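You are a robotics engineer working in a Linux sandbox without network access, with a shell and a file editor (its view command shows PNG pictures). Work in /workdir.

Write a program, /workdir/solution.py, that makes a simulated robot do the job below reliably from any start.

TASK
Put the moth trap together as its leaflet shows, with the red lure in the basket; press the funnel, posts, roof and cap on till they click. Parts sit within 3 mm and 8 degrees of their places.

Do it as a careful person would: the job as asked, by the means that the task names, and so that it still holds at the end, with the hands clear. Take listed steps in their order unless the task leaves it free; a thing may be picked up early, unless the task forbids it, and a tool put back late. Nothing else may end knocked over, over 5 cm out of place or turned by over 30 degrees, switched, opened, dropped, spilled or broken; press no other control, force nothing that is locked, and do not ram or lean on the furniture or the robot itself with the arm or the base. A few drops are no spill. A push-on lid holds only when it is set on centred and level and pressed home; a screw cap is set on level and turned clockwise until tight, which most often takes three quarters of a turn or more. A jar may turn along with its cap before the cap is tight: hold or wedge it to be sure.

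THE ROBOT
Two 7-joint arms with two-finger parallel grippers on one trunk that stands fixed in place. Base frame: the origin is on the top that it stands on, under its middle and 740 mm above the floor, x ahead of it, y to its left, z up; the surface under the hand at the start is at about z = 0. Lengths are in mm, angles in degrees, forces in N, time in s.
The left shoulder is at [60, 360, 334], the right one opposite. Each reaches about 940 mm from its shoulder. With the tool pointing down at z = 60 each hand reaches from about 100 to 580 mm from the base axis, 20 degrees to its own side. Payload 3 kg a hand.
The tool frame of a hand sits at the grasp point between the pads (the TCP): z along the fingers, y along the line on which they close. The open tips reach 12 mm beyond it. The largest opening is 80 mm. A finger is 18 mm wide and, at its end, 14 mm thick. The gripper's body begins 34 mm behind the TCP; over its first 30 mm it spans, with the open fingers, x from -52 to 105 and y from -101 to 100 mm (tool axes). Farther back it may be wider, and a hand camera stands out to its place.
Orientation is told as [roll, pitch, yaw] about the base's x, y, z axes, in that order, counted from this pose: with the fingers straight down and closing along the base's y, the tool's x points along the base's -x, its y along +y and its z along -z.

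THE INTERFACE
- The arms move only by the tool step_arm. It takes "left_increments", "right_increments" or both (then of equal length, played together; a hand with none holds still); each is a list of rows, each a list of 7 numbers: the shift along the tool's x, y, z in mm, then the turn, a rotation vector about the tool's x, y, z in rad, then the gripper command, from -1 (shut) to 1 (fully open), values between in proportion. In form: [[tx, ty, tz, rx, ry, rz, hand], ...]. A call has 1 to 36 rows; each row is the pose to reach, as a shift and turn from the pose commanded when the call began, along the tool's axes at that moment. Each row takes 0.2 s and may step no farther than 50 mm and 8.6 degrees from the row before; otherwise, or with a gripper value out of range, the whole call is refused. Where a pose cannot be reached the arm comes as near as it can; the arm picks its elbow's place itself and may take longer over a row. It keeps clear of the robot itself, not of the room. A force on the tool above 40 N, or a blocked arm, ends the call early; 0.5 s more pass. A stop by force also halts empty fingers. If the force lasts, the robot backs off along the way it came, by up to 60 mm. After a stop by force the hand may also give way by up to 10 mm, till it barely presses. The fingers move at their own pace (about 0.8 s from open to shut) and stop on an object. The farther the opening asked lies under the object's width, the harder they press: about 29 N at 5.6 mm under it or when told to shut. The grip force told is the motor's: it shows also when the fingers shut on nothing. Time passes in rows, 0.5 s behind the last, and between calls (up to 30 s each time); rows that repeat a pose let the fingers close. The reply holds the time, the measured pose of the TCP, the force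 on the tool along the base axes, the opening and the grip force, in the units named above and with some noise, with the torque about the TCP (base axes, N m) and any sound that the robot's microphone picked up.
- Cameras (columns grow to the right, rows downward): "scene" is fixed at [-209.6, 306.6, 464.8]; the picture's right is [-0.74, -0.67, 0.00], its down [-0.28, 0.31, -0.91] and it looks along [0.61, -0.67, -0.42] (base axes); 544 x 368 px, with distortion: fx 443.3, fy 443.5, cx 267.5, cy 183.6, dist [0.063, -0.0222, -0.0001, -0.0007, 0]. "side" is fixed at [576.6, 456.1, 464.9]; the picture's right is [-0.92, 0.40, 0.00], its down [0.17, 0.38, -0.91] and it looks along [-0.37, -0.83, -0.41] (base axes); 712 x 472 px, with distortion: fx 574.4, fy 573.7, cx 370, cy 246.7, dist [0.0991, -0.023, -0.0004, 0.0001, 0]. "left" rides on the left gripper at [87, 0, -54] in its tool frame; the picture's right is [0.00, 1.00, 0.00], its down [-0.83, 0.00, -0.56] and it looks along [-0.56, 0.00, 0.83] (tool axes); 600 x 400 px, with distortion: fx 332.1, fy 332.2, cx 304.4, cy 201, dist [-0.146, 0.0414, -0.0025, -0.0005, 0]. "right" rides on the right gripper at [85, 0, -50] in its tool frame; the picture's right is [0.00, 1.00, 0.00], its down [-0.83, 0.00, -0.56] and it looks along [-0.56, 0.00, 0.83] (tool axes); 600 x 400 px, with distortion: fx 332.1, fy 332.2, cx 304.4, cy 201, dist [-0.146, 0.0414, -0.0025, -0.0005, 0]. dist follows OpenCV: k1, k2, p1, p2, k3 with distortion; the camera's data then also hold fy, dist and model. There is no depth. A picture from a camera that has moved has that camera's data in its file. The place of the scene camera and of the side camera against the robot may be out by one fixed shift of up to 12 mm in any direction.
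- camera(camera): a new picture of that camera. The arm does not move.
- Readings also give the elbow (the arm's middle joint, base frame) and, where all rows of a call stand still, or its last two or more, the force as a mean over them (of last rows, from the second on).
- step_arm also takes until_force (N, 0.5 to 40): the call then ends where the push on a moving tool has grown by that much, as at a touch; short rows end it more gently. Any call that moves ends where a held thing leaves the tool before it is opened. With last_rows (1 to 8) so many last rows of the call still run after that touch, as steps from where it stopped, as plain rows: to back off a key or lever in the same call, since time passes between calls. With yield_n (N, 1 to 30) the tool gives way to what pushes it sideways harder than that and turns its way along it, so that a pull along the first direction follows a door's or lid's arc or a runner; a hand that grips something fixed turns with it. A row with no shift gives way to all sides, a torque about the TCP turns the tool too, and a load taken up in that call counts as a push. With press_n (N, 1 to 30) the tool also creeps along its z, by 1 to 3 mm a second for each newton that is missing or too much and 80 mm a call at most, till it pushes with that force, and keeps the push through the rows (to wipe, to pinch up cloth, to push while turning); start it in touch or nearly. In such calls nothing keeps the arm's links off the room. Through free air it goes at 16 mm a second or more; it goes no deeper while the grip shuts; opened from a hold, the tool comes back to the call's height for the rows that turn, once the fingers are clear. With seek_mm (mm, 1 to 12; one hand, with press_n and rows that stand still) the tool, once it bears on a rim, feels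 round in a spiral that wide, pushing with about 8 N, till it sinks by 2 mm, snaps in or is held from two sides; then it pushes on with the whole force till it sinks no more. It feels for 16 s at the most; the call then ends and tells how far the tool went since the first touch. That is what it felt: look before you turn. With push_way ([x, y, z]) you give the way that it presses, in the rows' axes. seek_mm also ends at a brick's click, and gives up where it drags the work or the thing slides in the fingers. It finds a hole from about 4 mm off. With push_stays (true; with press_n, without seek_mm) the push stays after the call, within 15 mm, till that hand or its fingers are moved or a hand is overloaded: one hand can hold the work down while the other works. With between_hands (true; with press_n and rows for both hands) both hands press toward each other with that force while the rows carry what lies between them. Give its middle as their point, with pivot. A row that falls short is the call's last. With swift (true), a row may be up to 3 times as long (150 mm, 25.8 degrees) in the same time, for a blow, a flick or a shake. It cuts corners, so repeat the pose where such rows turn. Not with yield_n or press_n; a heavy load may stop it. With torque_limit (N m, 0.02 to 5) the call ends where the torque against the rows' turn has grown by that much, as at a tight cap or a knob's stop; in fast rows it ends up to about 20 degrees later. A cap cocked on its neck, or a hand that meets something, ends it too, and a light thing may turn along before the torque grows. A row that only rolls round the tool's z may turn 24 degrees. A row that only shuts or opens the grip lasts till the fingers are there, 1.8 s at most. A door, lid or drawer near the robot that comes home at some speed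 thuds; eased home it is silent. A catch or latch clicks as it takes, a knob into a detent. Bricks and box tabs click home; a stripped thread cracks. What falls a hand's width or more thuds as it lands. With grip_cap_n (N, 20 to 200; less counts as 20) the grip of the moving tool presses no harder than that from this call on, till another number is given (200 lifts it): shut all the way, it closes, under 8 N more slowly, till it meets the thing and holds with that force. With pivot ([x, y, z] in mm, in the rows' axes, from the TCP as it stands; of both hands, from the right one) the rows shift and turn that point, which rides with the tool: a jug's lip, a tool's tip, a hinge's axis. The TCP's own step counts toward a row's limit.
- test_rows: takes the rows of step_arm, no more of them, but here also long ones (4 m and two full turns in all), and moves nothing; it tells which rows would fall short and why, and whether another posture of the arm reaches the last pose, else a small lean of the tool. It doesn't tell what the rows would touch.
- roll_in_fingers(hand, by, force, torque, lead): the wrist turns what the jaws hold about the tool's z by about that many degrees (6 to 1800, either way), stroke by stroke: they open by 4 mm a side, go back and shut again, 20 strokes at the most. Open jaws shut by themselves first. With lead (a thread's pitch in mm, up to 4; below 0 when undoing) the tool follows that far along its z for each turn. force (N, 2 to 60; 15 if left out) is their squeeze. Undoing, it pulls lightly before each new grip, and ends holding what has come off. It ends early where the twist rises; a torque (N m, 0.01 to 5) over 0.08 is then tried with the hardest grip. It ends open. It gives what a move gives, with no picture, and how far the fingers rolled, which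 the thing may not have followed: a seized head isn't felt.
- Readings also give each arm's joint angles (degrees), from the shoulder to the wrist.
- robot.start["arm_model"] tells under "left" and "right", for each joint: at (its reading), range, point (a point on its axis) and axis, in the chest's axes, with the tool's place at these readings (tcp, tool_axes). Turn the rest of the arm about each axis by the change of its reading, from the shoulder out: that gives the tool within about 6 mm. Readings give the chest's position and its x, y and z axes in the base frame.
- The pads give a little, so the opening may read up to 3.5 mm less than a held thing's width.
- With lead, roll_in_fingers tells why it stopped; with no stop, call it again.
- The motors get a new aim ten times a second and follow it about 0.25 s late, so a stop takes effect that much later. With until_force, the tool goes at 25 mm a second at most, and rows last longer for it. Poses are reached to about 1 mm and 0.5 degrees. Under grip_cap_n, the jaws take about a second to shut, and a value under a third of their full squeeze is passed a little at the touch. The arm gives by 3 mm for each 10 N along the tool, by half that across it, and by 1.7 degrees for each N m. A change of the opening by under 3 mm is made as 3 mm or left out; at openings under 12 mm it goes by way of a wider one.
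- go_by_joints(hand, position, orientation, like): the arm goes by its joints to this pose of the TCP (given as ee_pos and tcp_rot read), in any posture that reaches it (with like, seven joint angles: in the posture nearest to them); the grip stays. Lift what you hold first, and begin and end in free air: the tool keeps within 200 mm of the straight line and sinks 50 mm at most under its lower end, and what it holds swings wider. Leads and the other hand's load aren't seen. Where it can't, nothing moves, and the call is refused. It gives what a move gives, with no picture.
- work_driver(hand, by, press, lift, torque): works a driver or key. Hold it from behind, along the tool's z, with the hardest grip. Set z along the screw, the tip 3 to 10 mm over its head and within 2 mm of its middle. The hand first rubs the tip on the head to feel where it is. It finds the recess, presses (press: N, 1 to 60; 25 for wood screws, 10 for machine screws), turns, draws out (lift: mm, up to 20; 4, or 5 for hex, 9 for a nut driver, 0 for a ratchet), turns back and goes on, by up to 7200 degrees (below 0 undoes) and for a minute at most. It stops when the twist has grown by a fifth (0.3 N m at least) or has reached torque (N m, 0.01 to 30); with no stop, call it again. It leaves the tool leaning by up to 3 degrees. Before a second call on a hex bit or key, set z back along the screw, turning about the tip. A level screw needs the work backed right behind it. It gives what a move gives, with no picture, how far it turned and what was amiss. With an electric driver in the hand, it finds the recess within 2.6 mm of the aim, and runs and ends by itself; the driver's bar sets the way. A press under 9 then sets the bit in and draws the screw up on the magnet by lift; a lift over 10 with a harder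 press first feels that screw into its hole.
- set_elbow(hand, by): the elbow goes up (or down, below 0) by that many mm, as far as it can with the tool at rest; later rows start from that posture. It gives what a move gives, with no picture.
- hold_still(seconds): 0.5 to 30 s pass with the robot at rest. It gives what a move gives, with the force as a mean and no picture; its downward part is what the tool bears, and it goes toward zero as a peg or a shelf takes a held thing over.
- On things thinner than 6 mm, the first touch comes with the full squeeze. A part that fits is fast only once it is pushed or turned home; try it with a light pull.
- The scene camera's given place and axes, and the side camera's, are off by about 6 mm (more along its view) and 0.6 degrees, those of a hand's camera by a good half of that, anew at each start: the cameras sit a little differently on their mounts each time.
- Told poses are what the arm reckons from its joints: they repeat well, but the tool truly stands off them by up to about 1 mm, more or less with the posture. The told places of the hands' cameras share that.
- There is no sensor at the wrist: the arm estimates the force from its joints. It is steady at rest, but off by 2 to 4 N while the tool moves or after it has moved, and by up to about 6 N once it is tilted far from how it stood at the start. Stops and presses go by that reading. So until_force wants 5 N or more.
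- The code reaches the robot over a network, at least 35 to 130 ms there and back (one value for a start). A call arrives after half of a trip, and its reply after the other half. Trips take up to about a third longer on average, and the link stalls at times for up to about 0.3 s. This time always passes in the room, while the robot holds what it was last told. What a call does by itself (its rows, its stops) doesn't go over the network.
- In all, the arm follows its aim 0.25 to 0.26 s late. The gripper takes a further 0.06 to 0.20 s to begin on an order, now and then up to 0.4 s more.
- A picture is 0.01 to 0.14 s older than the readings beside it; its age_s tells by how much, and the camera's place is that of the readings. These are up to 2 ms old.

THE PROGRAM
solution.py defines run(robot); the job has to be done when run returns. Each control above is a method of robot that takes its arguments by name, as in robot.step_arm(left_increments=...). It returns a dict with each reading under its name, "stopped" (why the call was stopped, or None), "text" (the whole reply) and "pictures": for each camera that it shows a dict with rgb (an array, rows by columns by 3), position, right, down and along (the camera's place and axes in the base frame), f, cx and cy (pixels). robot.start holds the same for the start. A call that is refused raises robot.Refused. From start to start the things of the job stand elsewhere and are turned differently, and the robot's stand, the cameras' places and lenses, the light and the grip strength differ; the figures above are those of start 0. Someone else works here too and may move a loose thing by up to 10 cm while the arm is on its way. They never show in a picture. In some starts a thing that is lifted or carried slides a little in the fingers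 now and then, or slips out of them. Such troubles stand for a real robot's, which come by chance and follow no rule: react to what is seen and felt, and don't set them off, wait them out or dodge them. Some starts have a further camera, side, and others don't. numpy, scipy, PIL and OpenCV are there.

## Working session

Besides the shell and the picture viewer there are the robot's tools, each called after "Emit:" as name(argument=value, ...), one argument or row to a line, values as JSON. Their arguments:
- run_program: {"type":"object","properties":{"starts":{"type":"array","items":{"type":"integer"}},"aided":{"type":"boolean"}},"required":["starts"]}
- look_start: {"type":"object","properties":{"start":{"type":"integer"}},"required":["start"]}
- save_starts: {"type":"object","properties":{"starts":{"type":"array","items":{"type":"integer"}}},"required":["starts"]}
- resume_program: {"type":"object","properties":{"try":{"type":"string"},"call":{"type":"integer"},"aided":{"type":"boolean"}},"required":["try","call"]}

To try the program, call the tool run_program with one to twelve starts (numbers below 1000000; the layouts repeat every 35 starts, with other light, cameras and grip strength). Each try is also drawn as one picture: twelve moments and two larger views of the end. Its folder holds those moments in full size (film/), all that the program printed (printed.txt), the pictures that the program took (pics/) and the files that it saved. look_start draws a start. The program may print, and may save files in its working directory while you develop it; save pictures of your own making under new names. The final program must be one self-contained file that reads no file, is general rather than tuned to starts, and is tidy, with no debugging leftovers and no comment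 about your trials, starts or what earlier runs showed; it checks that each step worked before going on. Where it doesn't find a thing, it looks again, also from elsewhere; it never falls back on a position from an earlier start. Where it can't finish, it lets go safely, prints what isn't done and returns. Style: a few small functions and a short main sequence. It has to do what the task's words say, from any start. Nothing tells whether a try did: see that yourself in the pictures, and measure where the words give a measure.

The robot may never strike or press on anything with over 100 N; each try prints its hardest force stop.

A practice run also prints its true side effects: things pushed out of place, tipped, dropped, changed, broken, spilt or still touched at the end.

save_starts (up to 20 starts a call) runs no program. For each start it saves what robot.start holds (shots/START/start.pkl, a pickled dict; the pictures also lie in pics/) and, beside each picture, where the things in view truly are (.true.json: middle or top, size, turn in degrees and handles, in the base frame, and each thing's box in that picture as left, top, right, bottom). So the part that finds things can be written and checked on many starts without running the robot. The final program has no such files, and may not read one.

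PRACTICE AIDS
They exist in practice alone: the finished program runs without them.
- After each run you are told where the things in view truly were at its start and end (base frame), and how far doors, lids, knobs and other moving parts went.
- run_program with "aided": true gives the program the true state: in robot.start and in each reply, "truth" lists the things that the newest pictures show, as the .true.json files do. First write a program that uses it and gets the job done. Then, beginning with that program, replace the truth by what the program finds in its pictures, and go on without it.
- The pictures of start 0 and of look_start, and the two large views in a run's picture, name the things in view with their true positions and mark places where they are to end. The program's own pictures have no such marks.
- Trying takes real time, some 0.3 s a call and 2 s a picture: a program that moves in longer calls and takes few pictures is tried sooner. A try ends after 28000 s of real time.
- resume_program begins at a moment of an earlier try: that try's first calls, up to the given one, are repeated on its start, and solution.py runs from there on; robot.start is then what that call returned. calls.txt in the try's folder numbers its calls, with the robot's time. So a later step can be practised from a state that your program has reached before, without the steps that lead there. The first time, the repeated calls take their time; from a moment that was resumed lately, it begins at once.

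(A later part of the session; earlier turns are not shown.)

```bash
cd /workdir; cat dev/p5.py
```

```text
# ---------------------------------------------------------------- the job

ALL_ROUND = range(0, 360, 15)
# Places of the tool (x, y, z), yaw and pitch from which the hand camera sees the table.
OUTLOOKS = [((400, -400, 380), 0, 40), ((330, -300, 340), 0, 50), ((430, -220, 380), 0, 25),
            ((340, -100, 380), 20, 42), ((420, 0, 380), 20, 28), ((260, 80, 380), 55, 40)]
HOVER, PAD_MIDDLE, HOLDER_HEIGHT = 50, 3, 20
# The agreement between a shape and a picture from which on the shape counts as seen.
SURE = 0.27


def fingertip(tool):
    """The height of the lowest corner of the fingers at a tool pose."""
    return tool[2, 3] - np.abs(tool[2, :3]) @ (9, 0, 12)


def level_jaws(tool):
    return abs(tool[2, 1]) < 0.15


def steep(tool):
    """Whether the fingers point down steeply enough for the hand to work over a table."""
    return tool[2, 2] < -0.47


def best_fit(results):
    """Of (pose, quality, ...) results, the one with the highest quality."""
    return max(results, key=lambda result: result[1])


class Part:
    """A part of the trap: how it looks, where it is gripped, where it belongs, and where it is now.

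    The fingers close on a width, at a distance off the part's axis, with their tips at a height over its foot.
    The foot of the part meets the trap at the height rim, slides in freely down to tight, and ends at its seat.
    After a fall it may rest at one of the tilts.
    """

    def __init__(self, name, shape, colour, width, off, tips, seat, rim, tight, clicks, tilts):
        self.name, self.shape, self.colour, self.clicks, self.tilts = name, shape, colour, clicks, tilts
        self.width, self.off, self.tips, self.opening = width, off, tips, width + 22
        self.seat, self.rim, self.tight = frame(seat), rim, tight
        self.pose, self.placed, self.fallen, self.was_at, self.not_at = None, False, False, [], []
        self.sure = 0.19 if colour == "green" else SURE

    def rest(self, tilt=0):
        """Its pose, with its middle over the origin, when it rests on the table at this tilt."""
        turned = frame(turn=spin(1, tilt))
        return frame(-self.middle(turned) * (1, 1, 0) - (0, 0, self.bottom(turned))) @ turned

    def bottom(self, pose):
        """The height of its lowest point at a pose."""
        return min(pose[2, 3] + z * pose[2, 2] - r * np.hypot(*pose[2, :2]) for r, z in self.shape.outlines[0][1])

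    def middle(self, pose):
        return carry(pose, (0, 0, self.shape.height / 2))

    def grips(self, pose, fineness=1):
        """The tool poses, in the part's frame, by which it can be taken from this pose, each with a cost."""
        if self.shape is BUCKET:
            turns = [(around, yaw, 0) for around in ALL_ROUND for yaw in (90, 270)]
        elif self.shape is FUNNEL:
            turns = [(around, yaw + skew, abs(skew) / 4)
                     for around in (0, 180) for yaw in (90, 270) for skew in range(-60, 61, 20)]
        elif self.shape is ROOF:
            turns = [(0, yaw + skew, 0) for yaw in (0, 180) for skew in range(-45, 46, 15)]
        else:
            turns = [(0, yaw, 0) for yaw in range(0, 360, 15 // fineness)]
        grips = []
        for (around, yaw, cost), pitch in product(turns, range(-180, 180, 12 // fineness)):
            height = self.tips + 9 * spin(1, abs(pitch))[0].sum() if abs(pitch) < 100 else 6
            pads = pose @ frame(turn=spin(2, around)) @ tool_pose((self.off, 0, height), yaw, pitch)
            tool = pads @ frame((0, 0, -PAD_MIDDLE))
            if steep(tool) and (level_jaws(tool) or tilt_of(pose) < 45):
                lift = max(0, self.bottom(pose) + 1.5 - fingertip(tool))
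                grip = frame((0, 0, -0.7 * lift)) @ inv(pose) @ raised(tool, lift)
                grips.append((grip, cost + 0.35 * min(abs(pitch), 100)))
        return grips

    def low(self, hold):
        """How low its foot gets on the trap while it is held: the fingers cannot follow the lure into the basket."""
        return self.rim + 5 - fingertip(inv(hold)) if self.shape is LURE else self.seat[2, 3]

    def over_seat(self, trap, foot):
        """Its pose over its place on the trap, with its foot at this height."""
        return trap @ frame((*self.seat[:2, 3], foot))

    def forget(self):
        """Notes that it is not where it was thought to be."""
        self.was_at.append(self.middle(self.pose)[:2])
        self.pose = None

    def doubt(self, place):
        """How much it speaks against a place that it is far from where the part was, or has been tried."""
        trail = np.linspace(self.was_at[:1], self.was_at[-1:], 10) if self.was_at else place[:2]
        away = norm(trail - place[:2], axis=-1).min()
        return max(0, away - 110) / 2000 + 0.06 * sum(norm(place - tried) < 20 for tried in self.not_at)

    def body(self):
        return self.shape, self.pose

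    def cylinders(self):
        """Upright cylinders (x, y, radius, top) that cover the part."""
        radius, height = self.shape.radius, self.shape.height
        if tilt_of(self.pose) > 10:
            return [(x, y, r, z + r) for x, y, z, r in self.balls(self.pose)]
        steps = [(0, radius, height)]
        if self.shape is ROOF:
            steps = [(0, radius, 4), (0, 20, height), (SOCKETS_AT, 9, 12), (-SOCKETS_AT, 9, 12)]
        return [(*carry(self.pose, (x, 0, 0))[:2], r, self.pose[2, 3] + top) for x, r, top in steps]

    def balls(self, pose):
        """Balls (x, y, z, radius) that cover the part at a pose."""
        radius, off = min(self.shape.radius, 16), max(self.shape.radius - 16, 0)
        ring = spin(2, np.arange(0, 360, 30 if off else 360)) @ (off, 0, 0)
        heights = np.arange(min(radius, 8), self.shape.height, 1.6 * radius)
        return [(*carry(pose, spot + (0, 0, z)), radius) for spot in ring for z in heights]


def trap_parts():
    """The parts in the order of the leaflet."""
    return [Part("bucket", BUCKET, "white", 6, 49.3, 64, (0, 0, 0), 0, 0, False, (0, 82)),
            Part("funnel", FUNNEL, "yellow", 18, SOCKETS_AT, 31.3, (0, 0, 58.6), 84.3, 60, True, (0,)),
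            Part("first post", POST, "green", 14, 0, 38, (SOCKETS_AT, 0, 88.7), 100.6, 90.5, True, (90,)),
            Part("second post", POST, "green", 14, 0, 38, (-SOCKETS_AT, 0, 88.7), 100.6, 90.5, True, (90,)),
            Part("roof", ROOF, "green", 39.5, 0, 5.3, (0, 0, 146), 158.7, 147.5, True, (0,)),
            Part("basket", BASKET, "white", 22, 0, 35.7, (0, 0, 132.7), 161.7, 161, False, (0, 82, 180)),
            Part("red lure", LURE, "red", 11, 0, 17, (0, 0, 137), 175.3, 137, False, (0, 90)),
            Part("cap", CAP, "yellow", 30, 0, 2.5, (0, 0, 167.3), 175.3, 169, True, (0, 90, 122, 180))]


class Bench:
    """The work place: the arm, its camera, the parts, and the trap that grows out of them."""

    def __init__(self, robot):
        self.robot, self.parts = robot, trap_parts()
        self.held = self.hold = self.trap = self.grey = None
        self.arm = Arm(robot, self.obstacles)
        self.mount = self.told_mount = inv(self.arm.pose) @ camera_pose(robot.start["pictures"]["right"])

    def others(self, *but):
        return [part for part in self.parts if part.pose is not None and part is not self.held and part not in but]

    def obstacles(self, *but):
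        return [cylinder for part in self.others(*but) for cylinder in part.cylinders()]

    def built(self):
        return [part for part in self.parts if part.placed]

    def hiding(self, view, *but):
        """The bodies, other than these parts and what is fast to them, that may hide something in this view."""
        but = [*but, *(self.built() if any(part.placed for part in but) else [])]
        held = [(self.held.shape, view.tool @ self.hold)] if self.held else []
        return [part.body() for part in self.others(*but)] + held

    def deck(self):
        """The height and the radius of the flat top of the trap, as far as it is built."""
        shapes = [part.shape for part in self.built()]
        return (149.8, ROOF.radius) if ROOF in shapes else (88.5, FUNNEL.radius) if FUNNEL in shapes else (3.5, 40)

    # ------------------------------------------------------------ looking

    def look(self):
        """A new view of the hand camera."""
        picture = self.robot.camera(camera="right")["pictures"]["right"]
        self.arm.pose = camera_pose(picture) @ inv(self.told_mount)
        return View(picture, self.arm.pose @ self.mount, self.arm.pose, self.arm.opening)

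    def look_from(self, choices):
        """A view from the best in each list of tool poses, as far as the arm can get there."""
        views = []
        for poses in choices:
            cost, _, q = self.arm.cheapest([(pose, 20 * (1 + pose[2, 2])) for pose in poses])
            if cost < 60 and self.arm.travel(q):
                views.append(self.look())
        return views

    def look_round(self):
        """Views of the whole table."""
        outlooks = OUTLOOKS[::-1] if self.arm.pose[1, 3] > -150 else OUTLOOKS
        return self.look_from([[tool_pose(*outlook)] for outlook in outlooks])

    def look_about(self, place):
        """Slanting views of a place on the table from all its sides."""
        back = inv(self.mount @ frame((0, 0, 330)))
        aims = [frame((*place, 0), spin(2, side) @ spin(1, 148)) for side in range(0, 360, 60)]
        return self.look_from([[aim @ frame(turn=spin(2, roll)) @ back for roll in range(0, 360, 30)] for aim in aims])

    def calibrate(self, views):
        """Finds how the camera sits on the hand from where it sees the finger pads."""
        spread = (4, 4, 4, 0.15, 0.15, 0.15)
        fits = [fit(view, [(Fingers(view.opening), np.eye(4))], view.tool, spread, None) for view in views]
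        errors = np.array([inv(pose) @ view.tool for view, (pose, quality) in zip(views, fits) if quality > 0.55])
        if not len(errors):
            raise Trouble("the camera does not see the fingers")
        turn = Rotation.from_matrix(errors[:, :3, :3]).mean().as_matrix()
        self.mount = frame(np.median(errors[:, :3, 3], 0), turn) @ self.told_mount
        LOG("calibration", six(self.mount @ inv(self.told_mount)), [round(float(q), 2) for _, q in fits])  #dev
        for view in views:
            view.eye = view.tool @ self.mount

    def survey(self):
        """Looks over the table for the parts and for what stands about."""
        self.arm.open_to(80)
        views = self.look_round()
        self.calibrate(views)
        self.grey = table_colour(views)
        wall, leaflet = survey_room(views, self.grey)
        self.arm.room.wall, self.arm.room.leaflet = wall, leaflet
        for part in sorted(self.parts, key=lambda part: -part.shape.radius):
            part.pose = self.spot(part, views, part.sure)
        heights = clutter_heights(views, self.grey, [part.body() for part in self.others()])
        x, y, _ = np.moveaxis(COARSE, 2, 0)
        posts = [part.pose[:2, 3] for part in self.others() if part.shape is POST]
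        to_holder = np.min([np.hypot(x - px, y - py) for px, py in posts] or np.inf, 0)
        heights = np.where(to_holder < 70, HOLDER_HEIGHT * (to_holder < 18), heights)
        self.arm.room = Room(wall, leaflet, heights * (x > 170) * (x < leaflet - 15) * (y > wall + 15))
        LOG("room", wall, leaflet)  #dev

    def match(self, view, part, pose, spread, turn=3, tilt=0.3):
        """The pose of a part in a view, close to the given one, and how sure that is."""
        hiding, middle = self.hiding(view, part), frame(part.middle(pose))
        body = inv(middle) @ pose
        spreads = (spread, spread, 0.6 + tilt / 3, tilt, tilt, turn)
        found, quality = fit(view, [(part.shape, body)], middle, spreads, hiding)
        return found @ body, quality * colour_share(view, self.grey, part.shape, part.colour, found @ body, hiding)

    def match_turned(self, view, part, pose, spread):
        """Like match, for a part that may be turned any way about the upright."""
        if lying(pose):
            turns = range(0, 360, 20)
        elif part.shape in (FUNNEL, ROOF):
            turns, pose, spread = range(0, 180, 12), self.match(view, part, pose, spread)[0], 0.3
        else:
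            turns = [0]
        middle = frame(part.middle(pose))
        poses = [middle @ frame(turn=spin(2, turn)) @ inv(middle) @ pose for turn in turns]
        return best_fit(self.match(view, part, turned, spread, 6 if len(turns) > 1 else 0.1) for turned in poses)

    def rests(self, part):
        """The poses, over the origin, in which a part may be found, each with the cells of the table where it may."""
        room, (x, y, _) = self.arm.room, np.moveaxis(TABLE, 2, 0)
        table = (x < room.leaflet - 10) & (y > room.wall + 5) & (y < 220)
        for cx, cy, radius, _ in STAND:
            table &= np.hypot(x - cx, y - cy) > radius + 20
        standing = part.seat if part.placed else frame((0, 0, 4 if part.shape is POST else 0))
        rests = [(standing, table)]
        if part.fallen and not part.placed:
            rests += [(part.rest(tilt), table) for tilt in part.tilts if tilt]
            if self.trap is not None and part.shape.radius < 50:
                height, radius = self.deck()
                on_trap = np.hypot(x - self.trap[0, 3], y - self.trap[1, 3]) < radius
                rests += [(raised(part.rest(tilt), height), on_trap) for tilt in part.tilts]
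        return rests

    def verify(self, part, guess, views, known):
        """How well the views that show a place best bear out a guessed pose, the pose that they show, and the view."""
        middle = part.middle(guess)
        near = [view for view in views if view.shows(middle[None], [view.fingers, *known])[0]]
        near.sort(key=lambda view: norm(view.project(middle) - (300, 170)))
        results = [(*self.match(view, part, guess, 4, 10), view) for view in near[:3]]
        if not results:
            return 0, guess, None
        qualities = sorted(result[1] for result in results)[-2:]
        pose, _, view = best_fit(results)
        return np.mean(qualities) - part.doubt(middle) - 0.04 * (len(results) < 2), slid(guess, pose), view

    def spot(self, part, views, sure):
        """Where these views show a part at least so surely, or None."""
        known, found = self.hiding(views[-1], part), []
        for rest, cells in self.rests(part):
            floor = part.bottom(rest)
            beside = [(shape, pose) for shape, pose in known if floor < 50 or pose[2, 3] + shape.height > floor + 30]
            guesses = likely_places(views, self.grey, part.shape, part.colour, rest, beside, cells)
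            found += [self.verify(part, guess, views, known) for guess in guesses]
        quality, pose, view = max(found, key=lambda result: result[0], default=(0, None, None))
        LOG("   spot", part.name, len(views), [(round(float(f[0]), 2), *part.middle(f[1]).round().astype(int).tolist(), round(tilt_of(f[1]))) for f in sorted(found, key=lambda f: -f[0])[:5]])  #dev
< truncated lines 280-415 >
...self.trap, low) @ turn @ inv(hold), 0) for turn in turns]
        cost, index, _ = self.arm.cheapest(goals, part.rim - low + 40)
        return cost, None if index is None else turns[index]

    def plan_onward(self, part, hold, stops):
        """What it costs to take a part so held to the trap or to a stopover, and that stopover if it is better."""
        direct = self.plan_turn(part, hold)[0] if steep(hold) else np.inf
        cost, stop = self.plan_stop(part, hold, [stop for stop in stops if stop[1] < direct])
        return (cost, stop) if cost < direct else (direct, None)

    def plan_grip(self, part, pose, stops, fineness):
        """The best way to take a part from a pose: its cost, the grip, the joint angles over it, and any stopover."""
        fingers = (part.opening, self.obstacles(part))
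        picks = [(*self.arm.rate(pose @ grip, HOVER, fingers), grip, extra)
                 for grip, extra in part.grips(pose, fineness)]
        best, onward = (np.inf, None, None, None), {}
        for cost, q, grip, extra in sorted(picks, key=lambda pick: pick[0] + pick[3]):
            if cost + extra + 3 >= best[0]:
                break
            kind = tuple(grip[:3, :3].round(2).flat if part.shape in (ROOF, FUNNEL) else grip[2].round(2))
            if kind not in onward:
                onward[kind] = self.plan_onward(part, inv(grip), stops)
            if cost + extra + onward[kind][0] < best[0]:
                best = (cost + extra + onward[kind][0], grip, q, onward[kind][1])
        LOG("   plan", np.round(best[0]), *([] if best[1] is None else (six(best[1] @ frame(turn=DOWN)), best[2].round(), best[3] is not None and ("stop", best[3][:3, 3], round(tilt_of(best[3]))))))  #dev
        return best

    def choose_grip(self, part):
        """Opens the fingers for the best grip on a part: where room is short, less wide and at finer angles."""
        poses, stops = [part.pose], self.stopovers(part)
        if lying(part.pose) and part.shape in (POST, LURE):
            poses.append(part.pose @ frame((0, 0, part.shape.height), spin(1, 180)))
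        for spare, fineness in ((22, 1), (12, 3)):
            part.opening = part.width + spare
            self.arm.open_to(part.opening)
            plans = [(*self.plan_grip(part, pose, stops, fineness), pose) for pose in poses]
            _, grip, q, stop, part.pose = min(plans, key=lambda plan: plan[0])
            if grip is not None and self.arm.clearance(q[None])[0] > 10:
                break
        return grip, q, stop

    # ------------------------------------------------------------ handling

    def reach_round(self, part):
        """Brings the open fingers round a part; gives the pose in which it is to be put down on the way, if any."""
        for _ in range(8):
            if part.pose is None:
                part.pose = self.search(part)
            grip, q, stop = self.choose_grip(part)
            if grip is None:
                part.not_at.append(part.middle(part.pose))
                part.forget()
            elif self.arm.travel(q) and self.close_in(part, grip):
                return stop
            else:
                self.arm.shunned.append(q)
        raise Trouble("the fingers do not get round the " + part.name)

    def close_in(self, part, grip):
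        """Lowers the open fingers round a part, looking on the way; False if it is not where it was thought to be."""
        arm = self.arm
        for height, leeway in ((18, 15), (0, 3)):
            planned, view = part.pose @ grip, self.look()
            if height and part.fallen:
                pose, quality = self.examine(view, part)
            else:
                moved = [self.match_turned(view, part, part.pose, 4)] if height else []
                pose, quality = best_fit([self.match(view, part, part.pose, 1.2, 1), *moved])
                pose = slid(part.pose, pose)
            LOG("   close", part.name, round(float(quality), 2), six(inv(part.pose) @ pose))  #dev
            goal = raised(pose @ grip, height)
            if quality < part.sure:
                part.not_at.append(part.middle(part.pose))
                part.forget()
            else:
                part.pose = pose
                if norm((pose @ grip - planned)[:3, 3]) < leeway and (goal[:3, :3] * planned[:3, :3]).sum() > 2.9:
                    arm.step(goal, pace=5 if height else 3, until_force=10)
            if part.pose is None or arm.miss(goal) > 2.5:
                self.rise(planned)
                return False
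        return True

    def take(self, part):
        """Grips a part and lifts it; gives the pose in which it is to be put down on the way, if any."""
        arm, stop = self.arm, self.reach_round(part)
        arm.open_to(0)
        view = self.look()
        results = [self.match(view, part, part.pose, spread, 2, tilt=2 if part.fallen else 0.3) for spread in (1, 4)]
        pose = results[int(results[1][1] > 1.2 * results[0][1])][0]
        LOG("   gripped", *[x for r in results for x in (round(float(r[1]), 2), six(inv(part.pose) @ r[0]))])  #dev
        if abs(arm.opening - part.width) > 3.5 or arm.miss(pose @ inv(part.pose) @ arm.pose) > 4.5:
            arm.shunned.append(arm.q)
            raise Lost("the fingers did not close well on the " + part.name)
        arm.heard, arm.shunned, part.was_at, part.not_at, self.held = "", [], [part.middle(pose)[:2]], [], part
        self.set_hold(inv(view.tool) @ pose)
        arm.step(raised(arm.pose, HOVER), pace=8, wait=1)
        return stop

    def rise(self, over):
        """Takes the hand straight up until it hovers over a pose."""
        height = over[2, 3] + HOVER - self.arm.pose[2, 3]
        if height > 3:
            self.arm.step(raised(self.arm.pose, height), pace=10)

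    def let_go(self, part):
        """Opens the fingers and takes them up off a part."""
        if self.held:
            part.pose = self.arm.pose @ self.hold
        self.held, self.arm.load = None, []
        self.arm.open_to(part.opening)
        self.rise(self.arm.pose)

    def set_down(self, part, pose):
        """Puts the held part down at a pose, turned about its own axis as suits the arm, and sees how it stands."""
        arm, (_, pose) = self.arm, self.plan_stop(part, self.hold, [(pose, 0)])
        if pose is None:
            raise Trouble("there is no room to put the %s down" % part.name)
        arm.approach([(pose @ inv(self.hold), 0)], HOVER, (part.opening, self.obstacles()))
        self.see_held(self.look())
        arm.step(raised(pose @ inv(self.hold), 12), pace=8, until_force=10)
        arm.step(raised(pose @ inv(self.hold), -2), pace=2, until_force=5)
        self.let_go(part)
        seen, quality = self.match(self.look(), part, pose, 4)
        LOG("   set down", round(float(quality), 2), six(inv(pose) @ seen))  #dev
        part.pose, part.was_at = slid(pose, seen), []
        if quality < part.sure:
            part.fallen = True
            part.forget()

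    def stand_bucket(self, bucket):
        """Moves the bucket if there is no room to build where it is; tells whether it stands well."""
        if bucket.pose is None:
            bucket.pose = self.search(bucket)
        site = self.site(bucket)
        LOG("site", site[:2, 3], "spare here", round(self.spare[0]), "best", round(self.spare.max()))  #dev
        if lying(bucket.pose) or norm((site - bucket.pose)[:2, 3]) > 12:
            self.set_down(bucket, self.take(bucket))
            return False
        bucket.placed = True
        self.set_trap(bucket.pose)
        return True

    def find_trap(self):
        """Looks for the trap after it has been moved."""
        top = [part for part in self.built() if part.shape.radius > 50][-1]
        pose = self.search(top)
        self.set_trap(pose if pose[:2, 0] @ self.trap[:2, 0] > 0 else pose @ frame(turn=spin(2, 180)))

    def bring(self, part):
        """Carries the held part over the trap, where it lets the trap be seen; gives its turn against the trap."""
        for _ in range(4):
            _, turn = self.plan_turn(part, self.hold)
            if turn is None:
                raise Trouble("the arm does not reach the trap with the " + part.name)
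            goal = part.over_seat(self.trap, part.rim + 40) @ turn @ inv(self.hold)
            aside = goal @ frame(({FUNNEL: -38, ROOF: -24}.get(part.shape, 0), 0, 0))
            self.arm.approach([(aside, 0), (goal, 40)])
            view = self.look()
            self.see_held(view)
            if self.see_trap(view) is not None:
                return turn
            self.find_trap()
        raise Trouble("the trap is not to be made out")

    def line_up(self, part, turn):
        """Lowers the held part to just over the rim, looking on the way; gives the tool's pose at the rim."""
        def goal():
            place = frame(part.over_seat(seen, part.rim)[:3, 3], (self.trap @ turn)[:3, :3])
            return place @ inv(self.hold)

        seen = self.trap
        self.arm.step(raised(goal(), 22))
        for gap, spread in ((12, 2), (5, 1)):
            self.arm.step(raised(goal(), gap), pace=6)
            view = self.look()
            self.see_held(view)
            fresh = self.see_trap(view, spread, 0.2 if part.shape is ROOF else spread)
            seen = seen if fresh is None else fresh
        return goal()

    def insert(self, part):
        """Lowers the held part onto its place, feels for the hole if it meets the rim, and pushes it in."""
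        arm = self.arm
        for _ in range(4):
            goal = self.line_up(part, self.bring(part))
            LOG("   off", six(inv(raised(goal, 5)) @ arm.pose))  #dev
            low = part.low(self.hold)
            arm.step(raised(goal, low - 3 - part.rim), pace=2, until_force=6)
            LOG("   foot", self.foot(), "tight", part.tight)  #dev
            if self.foot() > max(part.tight, low) + 3:
                arm.press(9, seek_mm=3)
                LOG("   sought", self.foot())  #dev
            if self.foot() < max(part.tight, low) + 3 and self.push_in(part):
                return
            arm.step(raised(arm.pose, part.rim + 40 - self.foot()), pace=6)
        raise Trouble("the %s does not go in" % part.name)

    def foot(self):
        """The height of the held part's foot."""
        return (self.arm.pose @ self.hold)[2, 3]

    def push_in(self, part):
        """Presses the held part down; tells whether it has gone in."""
        for force in () if part.shape in (FUNNEL, LURE) else (15, 22, 30, 30, 30):
            before = self.foot()
            if self.arm.clicked():
                break
            self.arm.press(force)
            LOG("   pressed", force, self.foot(), "seat", part.seat[2, 3])  #dev
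            if before - self.foot() < 0.5 and force == 30 or not part.clicks and self.foot() < part.seat[2, 3] + 2:
                break
        return self.foot() < part.rim - 3

    def hover(self, part):
        """Holds the fingers over a part on the trap; gives the tool's pose, in the part's frame, for pressing on it."""
        wide = part.shape is FUNNEL
        self.arm.open_to(80 if wide else 8 if part.shape is ROOF else 0)
        yaws = [yaw + skew for yaw in (0, 180) for skew in (-30, 0, 30)] if wide else ALL_ROUND
        goals = [tool_pose((0, 0, (29.9 if wide else part.shape.height) + 12), yaw) for yaw in yaws]
        for _ in range(3):
            index = self.arm.approach([(self.trap @ part.seat @ goal, 0) for goal in goals], HOVER)
            if wide or self.see_trap(self.look()) is not None:
                return goals[index]
            self.find_trap()
        raise Trouble("the trap is not to be made out")

    def press_on_top(self, goal, height):
        """Presses a part down with the fingertips, from a height over the tool pose at which it is home."""
        arm = self.arm
        arm.step(raised(goal, max(height, 0) + 8), pace=6, until_force=8)
        arm.step(raised(goal, -3), pace=2, until_force=6)
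        for force in (12, 20, 27, 32, 32):
            if not arm.clicked():
                arm.press(force)
        self.rise(arm.pose)

    def at_seat(self, part):
        """Whether a part has been left at its place on the trap, pressed home or not."""
        known = part.pose is not None and self.trap is not None
        return known and norm((part.pose - self.trap @ part.seat)[:2, 3]) < 10

    def mount_part(self, part):
        """Fetches a part and puts it on the trap, or presses it there; tells whether it is home."""
        def home(height):
            return height is not None and height < 2.5 and (self.arm.clicked() or not part.clicks)

        if not self.at_seat(part):
            stop = self.take(part)
            if stop is not None:
                self.set_down(part, stop)
                return False
            self.insert(part)
            self.let_go(part)
        if home(self.height_over_seat(part)):
            return True
        touch, height = self.hover(part), self.height_over_seat(part)
        if height is None:
            part.fallen = True
            part.forget()
        elif not home(height):
            self.press_on_top(part.pose @ touch, height)
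        return home(height)

    def persist(self, step, part):
        """Repeats a step until it tells that it has worked, and starts it afresh after a slip or a setback."""
        setbacks = 0
        for _ in range(10):
            try:
                if step(part):
                    return
            except Trouble as why:
                setbacks += not isinstance(why, Lost)
                if setbacks > 2:
                    raise
                print("Again, as", why)
                if isinstance(why, Lost):
                    self.let_go(part)
                else:
                    self.stand_back()
                part.fallen = True
                if part.pose is not None and not self.at_seat(part):
                    part.forget()
        raise Trouble("the %s does not get home" % part.name)

    def stand_back(self):
        """Puts down what is still held and takes the hand away."""
        try:
            if self.held:
                self.set_down(self.held, self.held.pose)
        except Lost:
            self.let_go(self.held)
        self.arm.approach([(tool_pose(*outlook), 0) for outlook in OUTLOOKS])


def run(robot):
    bench = Bench(robot)
    WATCH(bench)  #dev
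    left = list(bench.parts)
    try:
        park_left_arm(robot)
        bench.survey()
        while left:
            LOG("=====", left[0].name)  #dev
            bench.persist(bench.mount_part if bench.built() else bench.stand_bucket, left[0])
            left.pop(0)
        print("The trap is together.")
    except Trouble as why:
        print("Not done, as %s. Still to go on: %s." % (why, ", ".join(part.name for part in left)))
    try:
        bench.stand_back()
    except Trouble as why:
        print("Not clear of the work:", why)
```

```bash
cd /workdir; sed -n 278,418p dev/p5.py
```

```text
        quality, pose, view = max(found, key=lambda result: result[0], default=(0, None, None))
        LOG("   spot", part.name, len(views), [(round(float(f[0]), 2), *part.middle(f[1]).round().astype(int).tolist(), round(tilt_of(f[1]))) for f in sorted(found, key=lambda f: -f[0])[:5]])  #dev
        return slid(pose, self.match_turned(view, part, pose, 1)[0]) if quality > sure else None

    def search(self, part):
        """Looks for a part from where the hand is, and then from more and more other places."""
        views = [self.look()]
        pose = self.spot(part, views, part.sure + 0.12)
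        centre = (330, -180) if self.trap is None else self.trap[:2, 3]
        for place in [None, *part.was_at[:1], *part.was_at[1:][-1:], centre]:
            if pose is None:
                views += self.look_round() if place is None else self.look_about(place)
                pose = self.spot(part, views, part.sure)
        if pose is None:
            raise Trouble("the %s is nowhere to be seen" % part.name)
        return pose

    def examine(self, view, part):
        """How a fallen part lies in a close view, and how sure that is. It may lean on something."""
        place = frame(part.middle(part.pose) * (1, 1, 0))
        cell = tuple(np.int32((place[:2, 3] - TABLE[0, 0, :2]) / CELL + 0.5).clip(0, np.array(TABLE.shape[:2]) - 1))
        guesses = [place @ rest for rest, cells in self.rests(part)
                   if cells[cell] and abs(part.bottom(rest) - part.bottom(part.pose)) < 20]
        results = [(part.pose, *self.match(view, part, part.pose, 4, 6), 0.02)]
        results += [(guess, *self.match_turned(view, part, guess, 4), 0) for guess in guesses]
        guess, pose, quality, _ = max(results, key=lambda result: result[2] + result[3])
        leaning, better = self.match(view, part, pose, 3, 5, tilt=7)
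        LOG("   examine", [(round(tilt_of(r[1])), round(float(r[2]), 2)) for r in results], "lean", round(tilt_of(leaning)), round(float(better), 2))  #dev
        return (leaning, better) if better > quality + 0.1 else (slid(guess, pose), quality)

    def set_trap(self, pose):
        """Notes that the trap, with all that is built, stands under this pose."""
        self.trap = slid(np.eye(4), pose)
        for part in self.built():
            part.pose = self.trap @ part.seat

    def see_trap(self, view, spread=4, turn=4):
        """Measures the trap in a view: its pose there, or None if it is not where it was."""
        built = self.built()
        pose, quality = fit(view, [(part.shape, part.seat) for part in built], self.trap,
                            (spread, spread, 0.7, 0.3, 0.3, turn if built[1:] else 0.001), self.hiding(view, *built))
        LOG("   trap", round(float(quality), 2), six(inv(self.trap) @ pose))  #dev
        if quality < SURE:
            return None
        self.set_trap(pose @ raised(np.eye(4), built[-1].seat[2, 3]))
        return pose

    def see_held(self, view):
        """Measures how the part sits in the fingers, where it may have slid, turned, or both."""
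        pivot = frame(view.tool[:3, 3], spin(2, yaw_of(view.tool @ frame(turn=spin(2, 90)))))
        body, hiding = inv(pivot) @ view.tool @ self.hold, [part.body() for part in self.others()]
        mishaps = [((0.3, 0.3, 0.3, 0.2, 0.2, 0.3), 0), ((0.4, 0.4, 6, 0.4, 2, 0.6), 0.06)]
        if self.held.shape is not LURE:  # too little of the lure shows to tell a turn
            mishaps += [((0.4, 0.6, 0.6, 5, 2, 1), 0.06), ((0.6, 5, 6, 8, 2, 3), 0.2)]
        results = [(*fit(view, [(self.held.shape, body)], pivot, spread, hiding), doubt) for spread, doubt in mishaps]
        pose, _, _ = max(results, key=lambda result: result[1] - result[2])
        LOG("   held", *[x for r in results for x in (round(float(r[1]), 2), six(inv(pivot) @ r[0]))])  #dev
        self.set_hold(inv(view.tool) @ pose @ body)

    def set_hold(self, hold):
        """Notes the pose of the held part in the tool's frame."""
        self.hold, self.arm.load, self.arm.held_width = hold, self.held.balls(hold), self.held.width

    def height_over_seat(self, part):
        """How far over its seat a picture shows a part that was let go over it; None if it is not there."""
        view, part.placed = self.look(), False
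        if part.shape is FUNNEL:
            trap, spread = slid(self.trap, frame(self.trap[:3, 3], part.pose[:3, :3])), (1.5, 1.5, 1.5, 1.5, 1.5, 3)
        else:
            trap, spread = self.see_trap(view, 3), (0.5, 0.5, 2.5, 1.5, 1.5, 0.5)
        trap, hiding = self.trap if trap is None else trap, self.hiding(view, part)
        if part.shape is LURE:
            pose, quality = trap @ part.seat, 1
        else:
            pose, quality = best_fit(fit(view, [(part.shape, np.eye(4))], part.over_seat(trap, foot), spread, hiding)
                                     for foot in np.arange(part.seat[2, 3], part.rim, 7))
        quality *= colour_share(view, self.grey, part.shape, part.colour, pose, hiding)
        LOG("   seated", round(float(quality), 2), six(inv(trap @ part.seat) @ pose))  #dev
        if quality < part.sure:
            return None
        part.placed = True
        self.set_trap(pose if part.shape is FUNNEL else self.trap)
        if part.shape is POST:
            self.see_trap(view, 1.5, 2)
        return (inv(trap @ part.seat) @ pose)[2, 3]

    # ------------------------------------------------------------ planning

    def site(self, part):
        """The place near a part that is in easy reach and leaves the hand room at the other parts."""
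        room = self.arm.room
        places = np.r_[part.middle(part.pose)[None, :2], COARSE[..., :2].reshape(-1, 2)]
        (x, y), reach = places.T, norm(places - SHOULDER[:2], axis=1)
        spare = [reach - 310, 600 - reach, room.leaflet - 85 - x, y - room.wall - 140, x - 190, 90 - y]
        for other in self.others(part):
            outward = other.pose[:2, 3] - SHOULDER[:2]
            lean = np.interp(norm(outward), (130, 165, 320), (220, 110, 0)) * (other.shape.radius < 50)
            hand = np.linspace(0, lean * outward / norm(outward), 8) + other.pose[:2, 3]
            need = max(100 if other.shape is POST else 125, other.shape.radius + 68)
            spare.append(norm(places[:, None] - hand, axis=2).min(1) - need)
        for lowest, need in ((0, 65), (70, 120)):
            clutter = np.r_[COARSE[room.heights > lowest], [(0, 1e4, 0)]]
            spare.append(norm(places[:, None] - clutter[:, :2], axis=2).min(1) - need)
        way = norm(places - places[0], axis=1)
        self.spare = np.min(spare, 0)  #dev
        return frame((*places[np.argmax(np.min(spare, 0).clip(None, 20) - 0.03 * way - 15 * (way > 0))], 0))

    def stopovers(self, part):
        """Poses, each with a cost, in which a part that cannot go straight on the trap may be put down."""
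        if part.shape is BUCKET:
            return [(self.site(part), 0)]
        if tilt_of(part.pose) < 45:
            return []
        site, (height, _) = self.site(part), self.deck()
        standing = [site, self.trap @ frame((0, -46, height)), self.trap @ frame((0, 46, height))]
        stops = [] if part.shape is POST else [(pose, 50) for pose in standing]
        for turn in range(0, 360, 45):
            pose = site @ frame(turn=spin(2, turn)) @ part.rest(max(tilt for tilt in part.tilts if tilt < 160))
            grips = [(pose @ grip, cost + 100 * (not steep(grip)))
                     for grip, cost in part.grips(pose) if grip[2, 2] < -0.1]
            onward = self.arm.cheapest(grips, HOVER, (part.opening, self.obstacles(part)))[0]
            stops += [(raised(pose, drop), 40 + onward + drop) for drop in (0, 25)]
        return stops

    def plan_stop(self, part, hold, stops):
        """What it costs to put a part so held down at the best of these stopovers, and its pose there."""
        tools = [(stop @ frame(turn=spin(2, turn)) @ inv(hold), cost) for stop, cost in stops for turn in ALL_ROUND]
        tools = [(tool, cost) for tool, cost in tools if level_jaws(tool) and tool[2, 2] < 0.15]
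        cost, index, _ = self.arm.cheapest(tools, HOVER, (part.opening, self.obstacles(part)))
        return cost, None if index is None else tools[index][0] @ hold

    def plan_turn(self, part, hold):
        """What it costs to put a part so held on the trap, and the turn against the trap that is best for it."""
        if self.trap is None or hold[2, 2] > -0.3:
            return np.inf, None
        turns = [frame(turn=spin(2, turn)) for turn in ((0, 180) if part.shape is ROOF else ALL_ROUND)]
        low = part.low(hold)
        goals = [(part.over_seat(self.trap, low) @ turn @ inv(hold), 0) for turn in turns]
        cost, index, _ = self.arm.cheapest(goals, part.rim - low + 40)
        return cost, None if index is None else turns[index]
```

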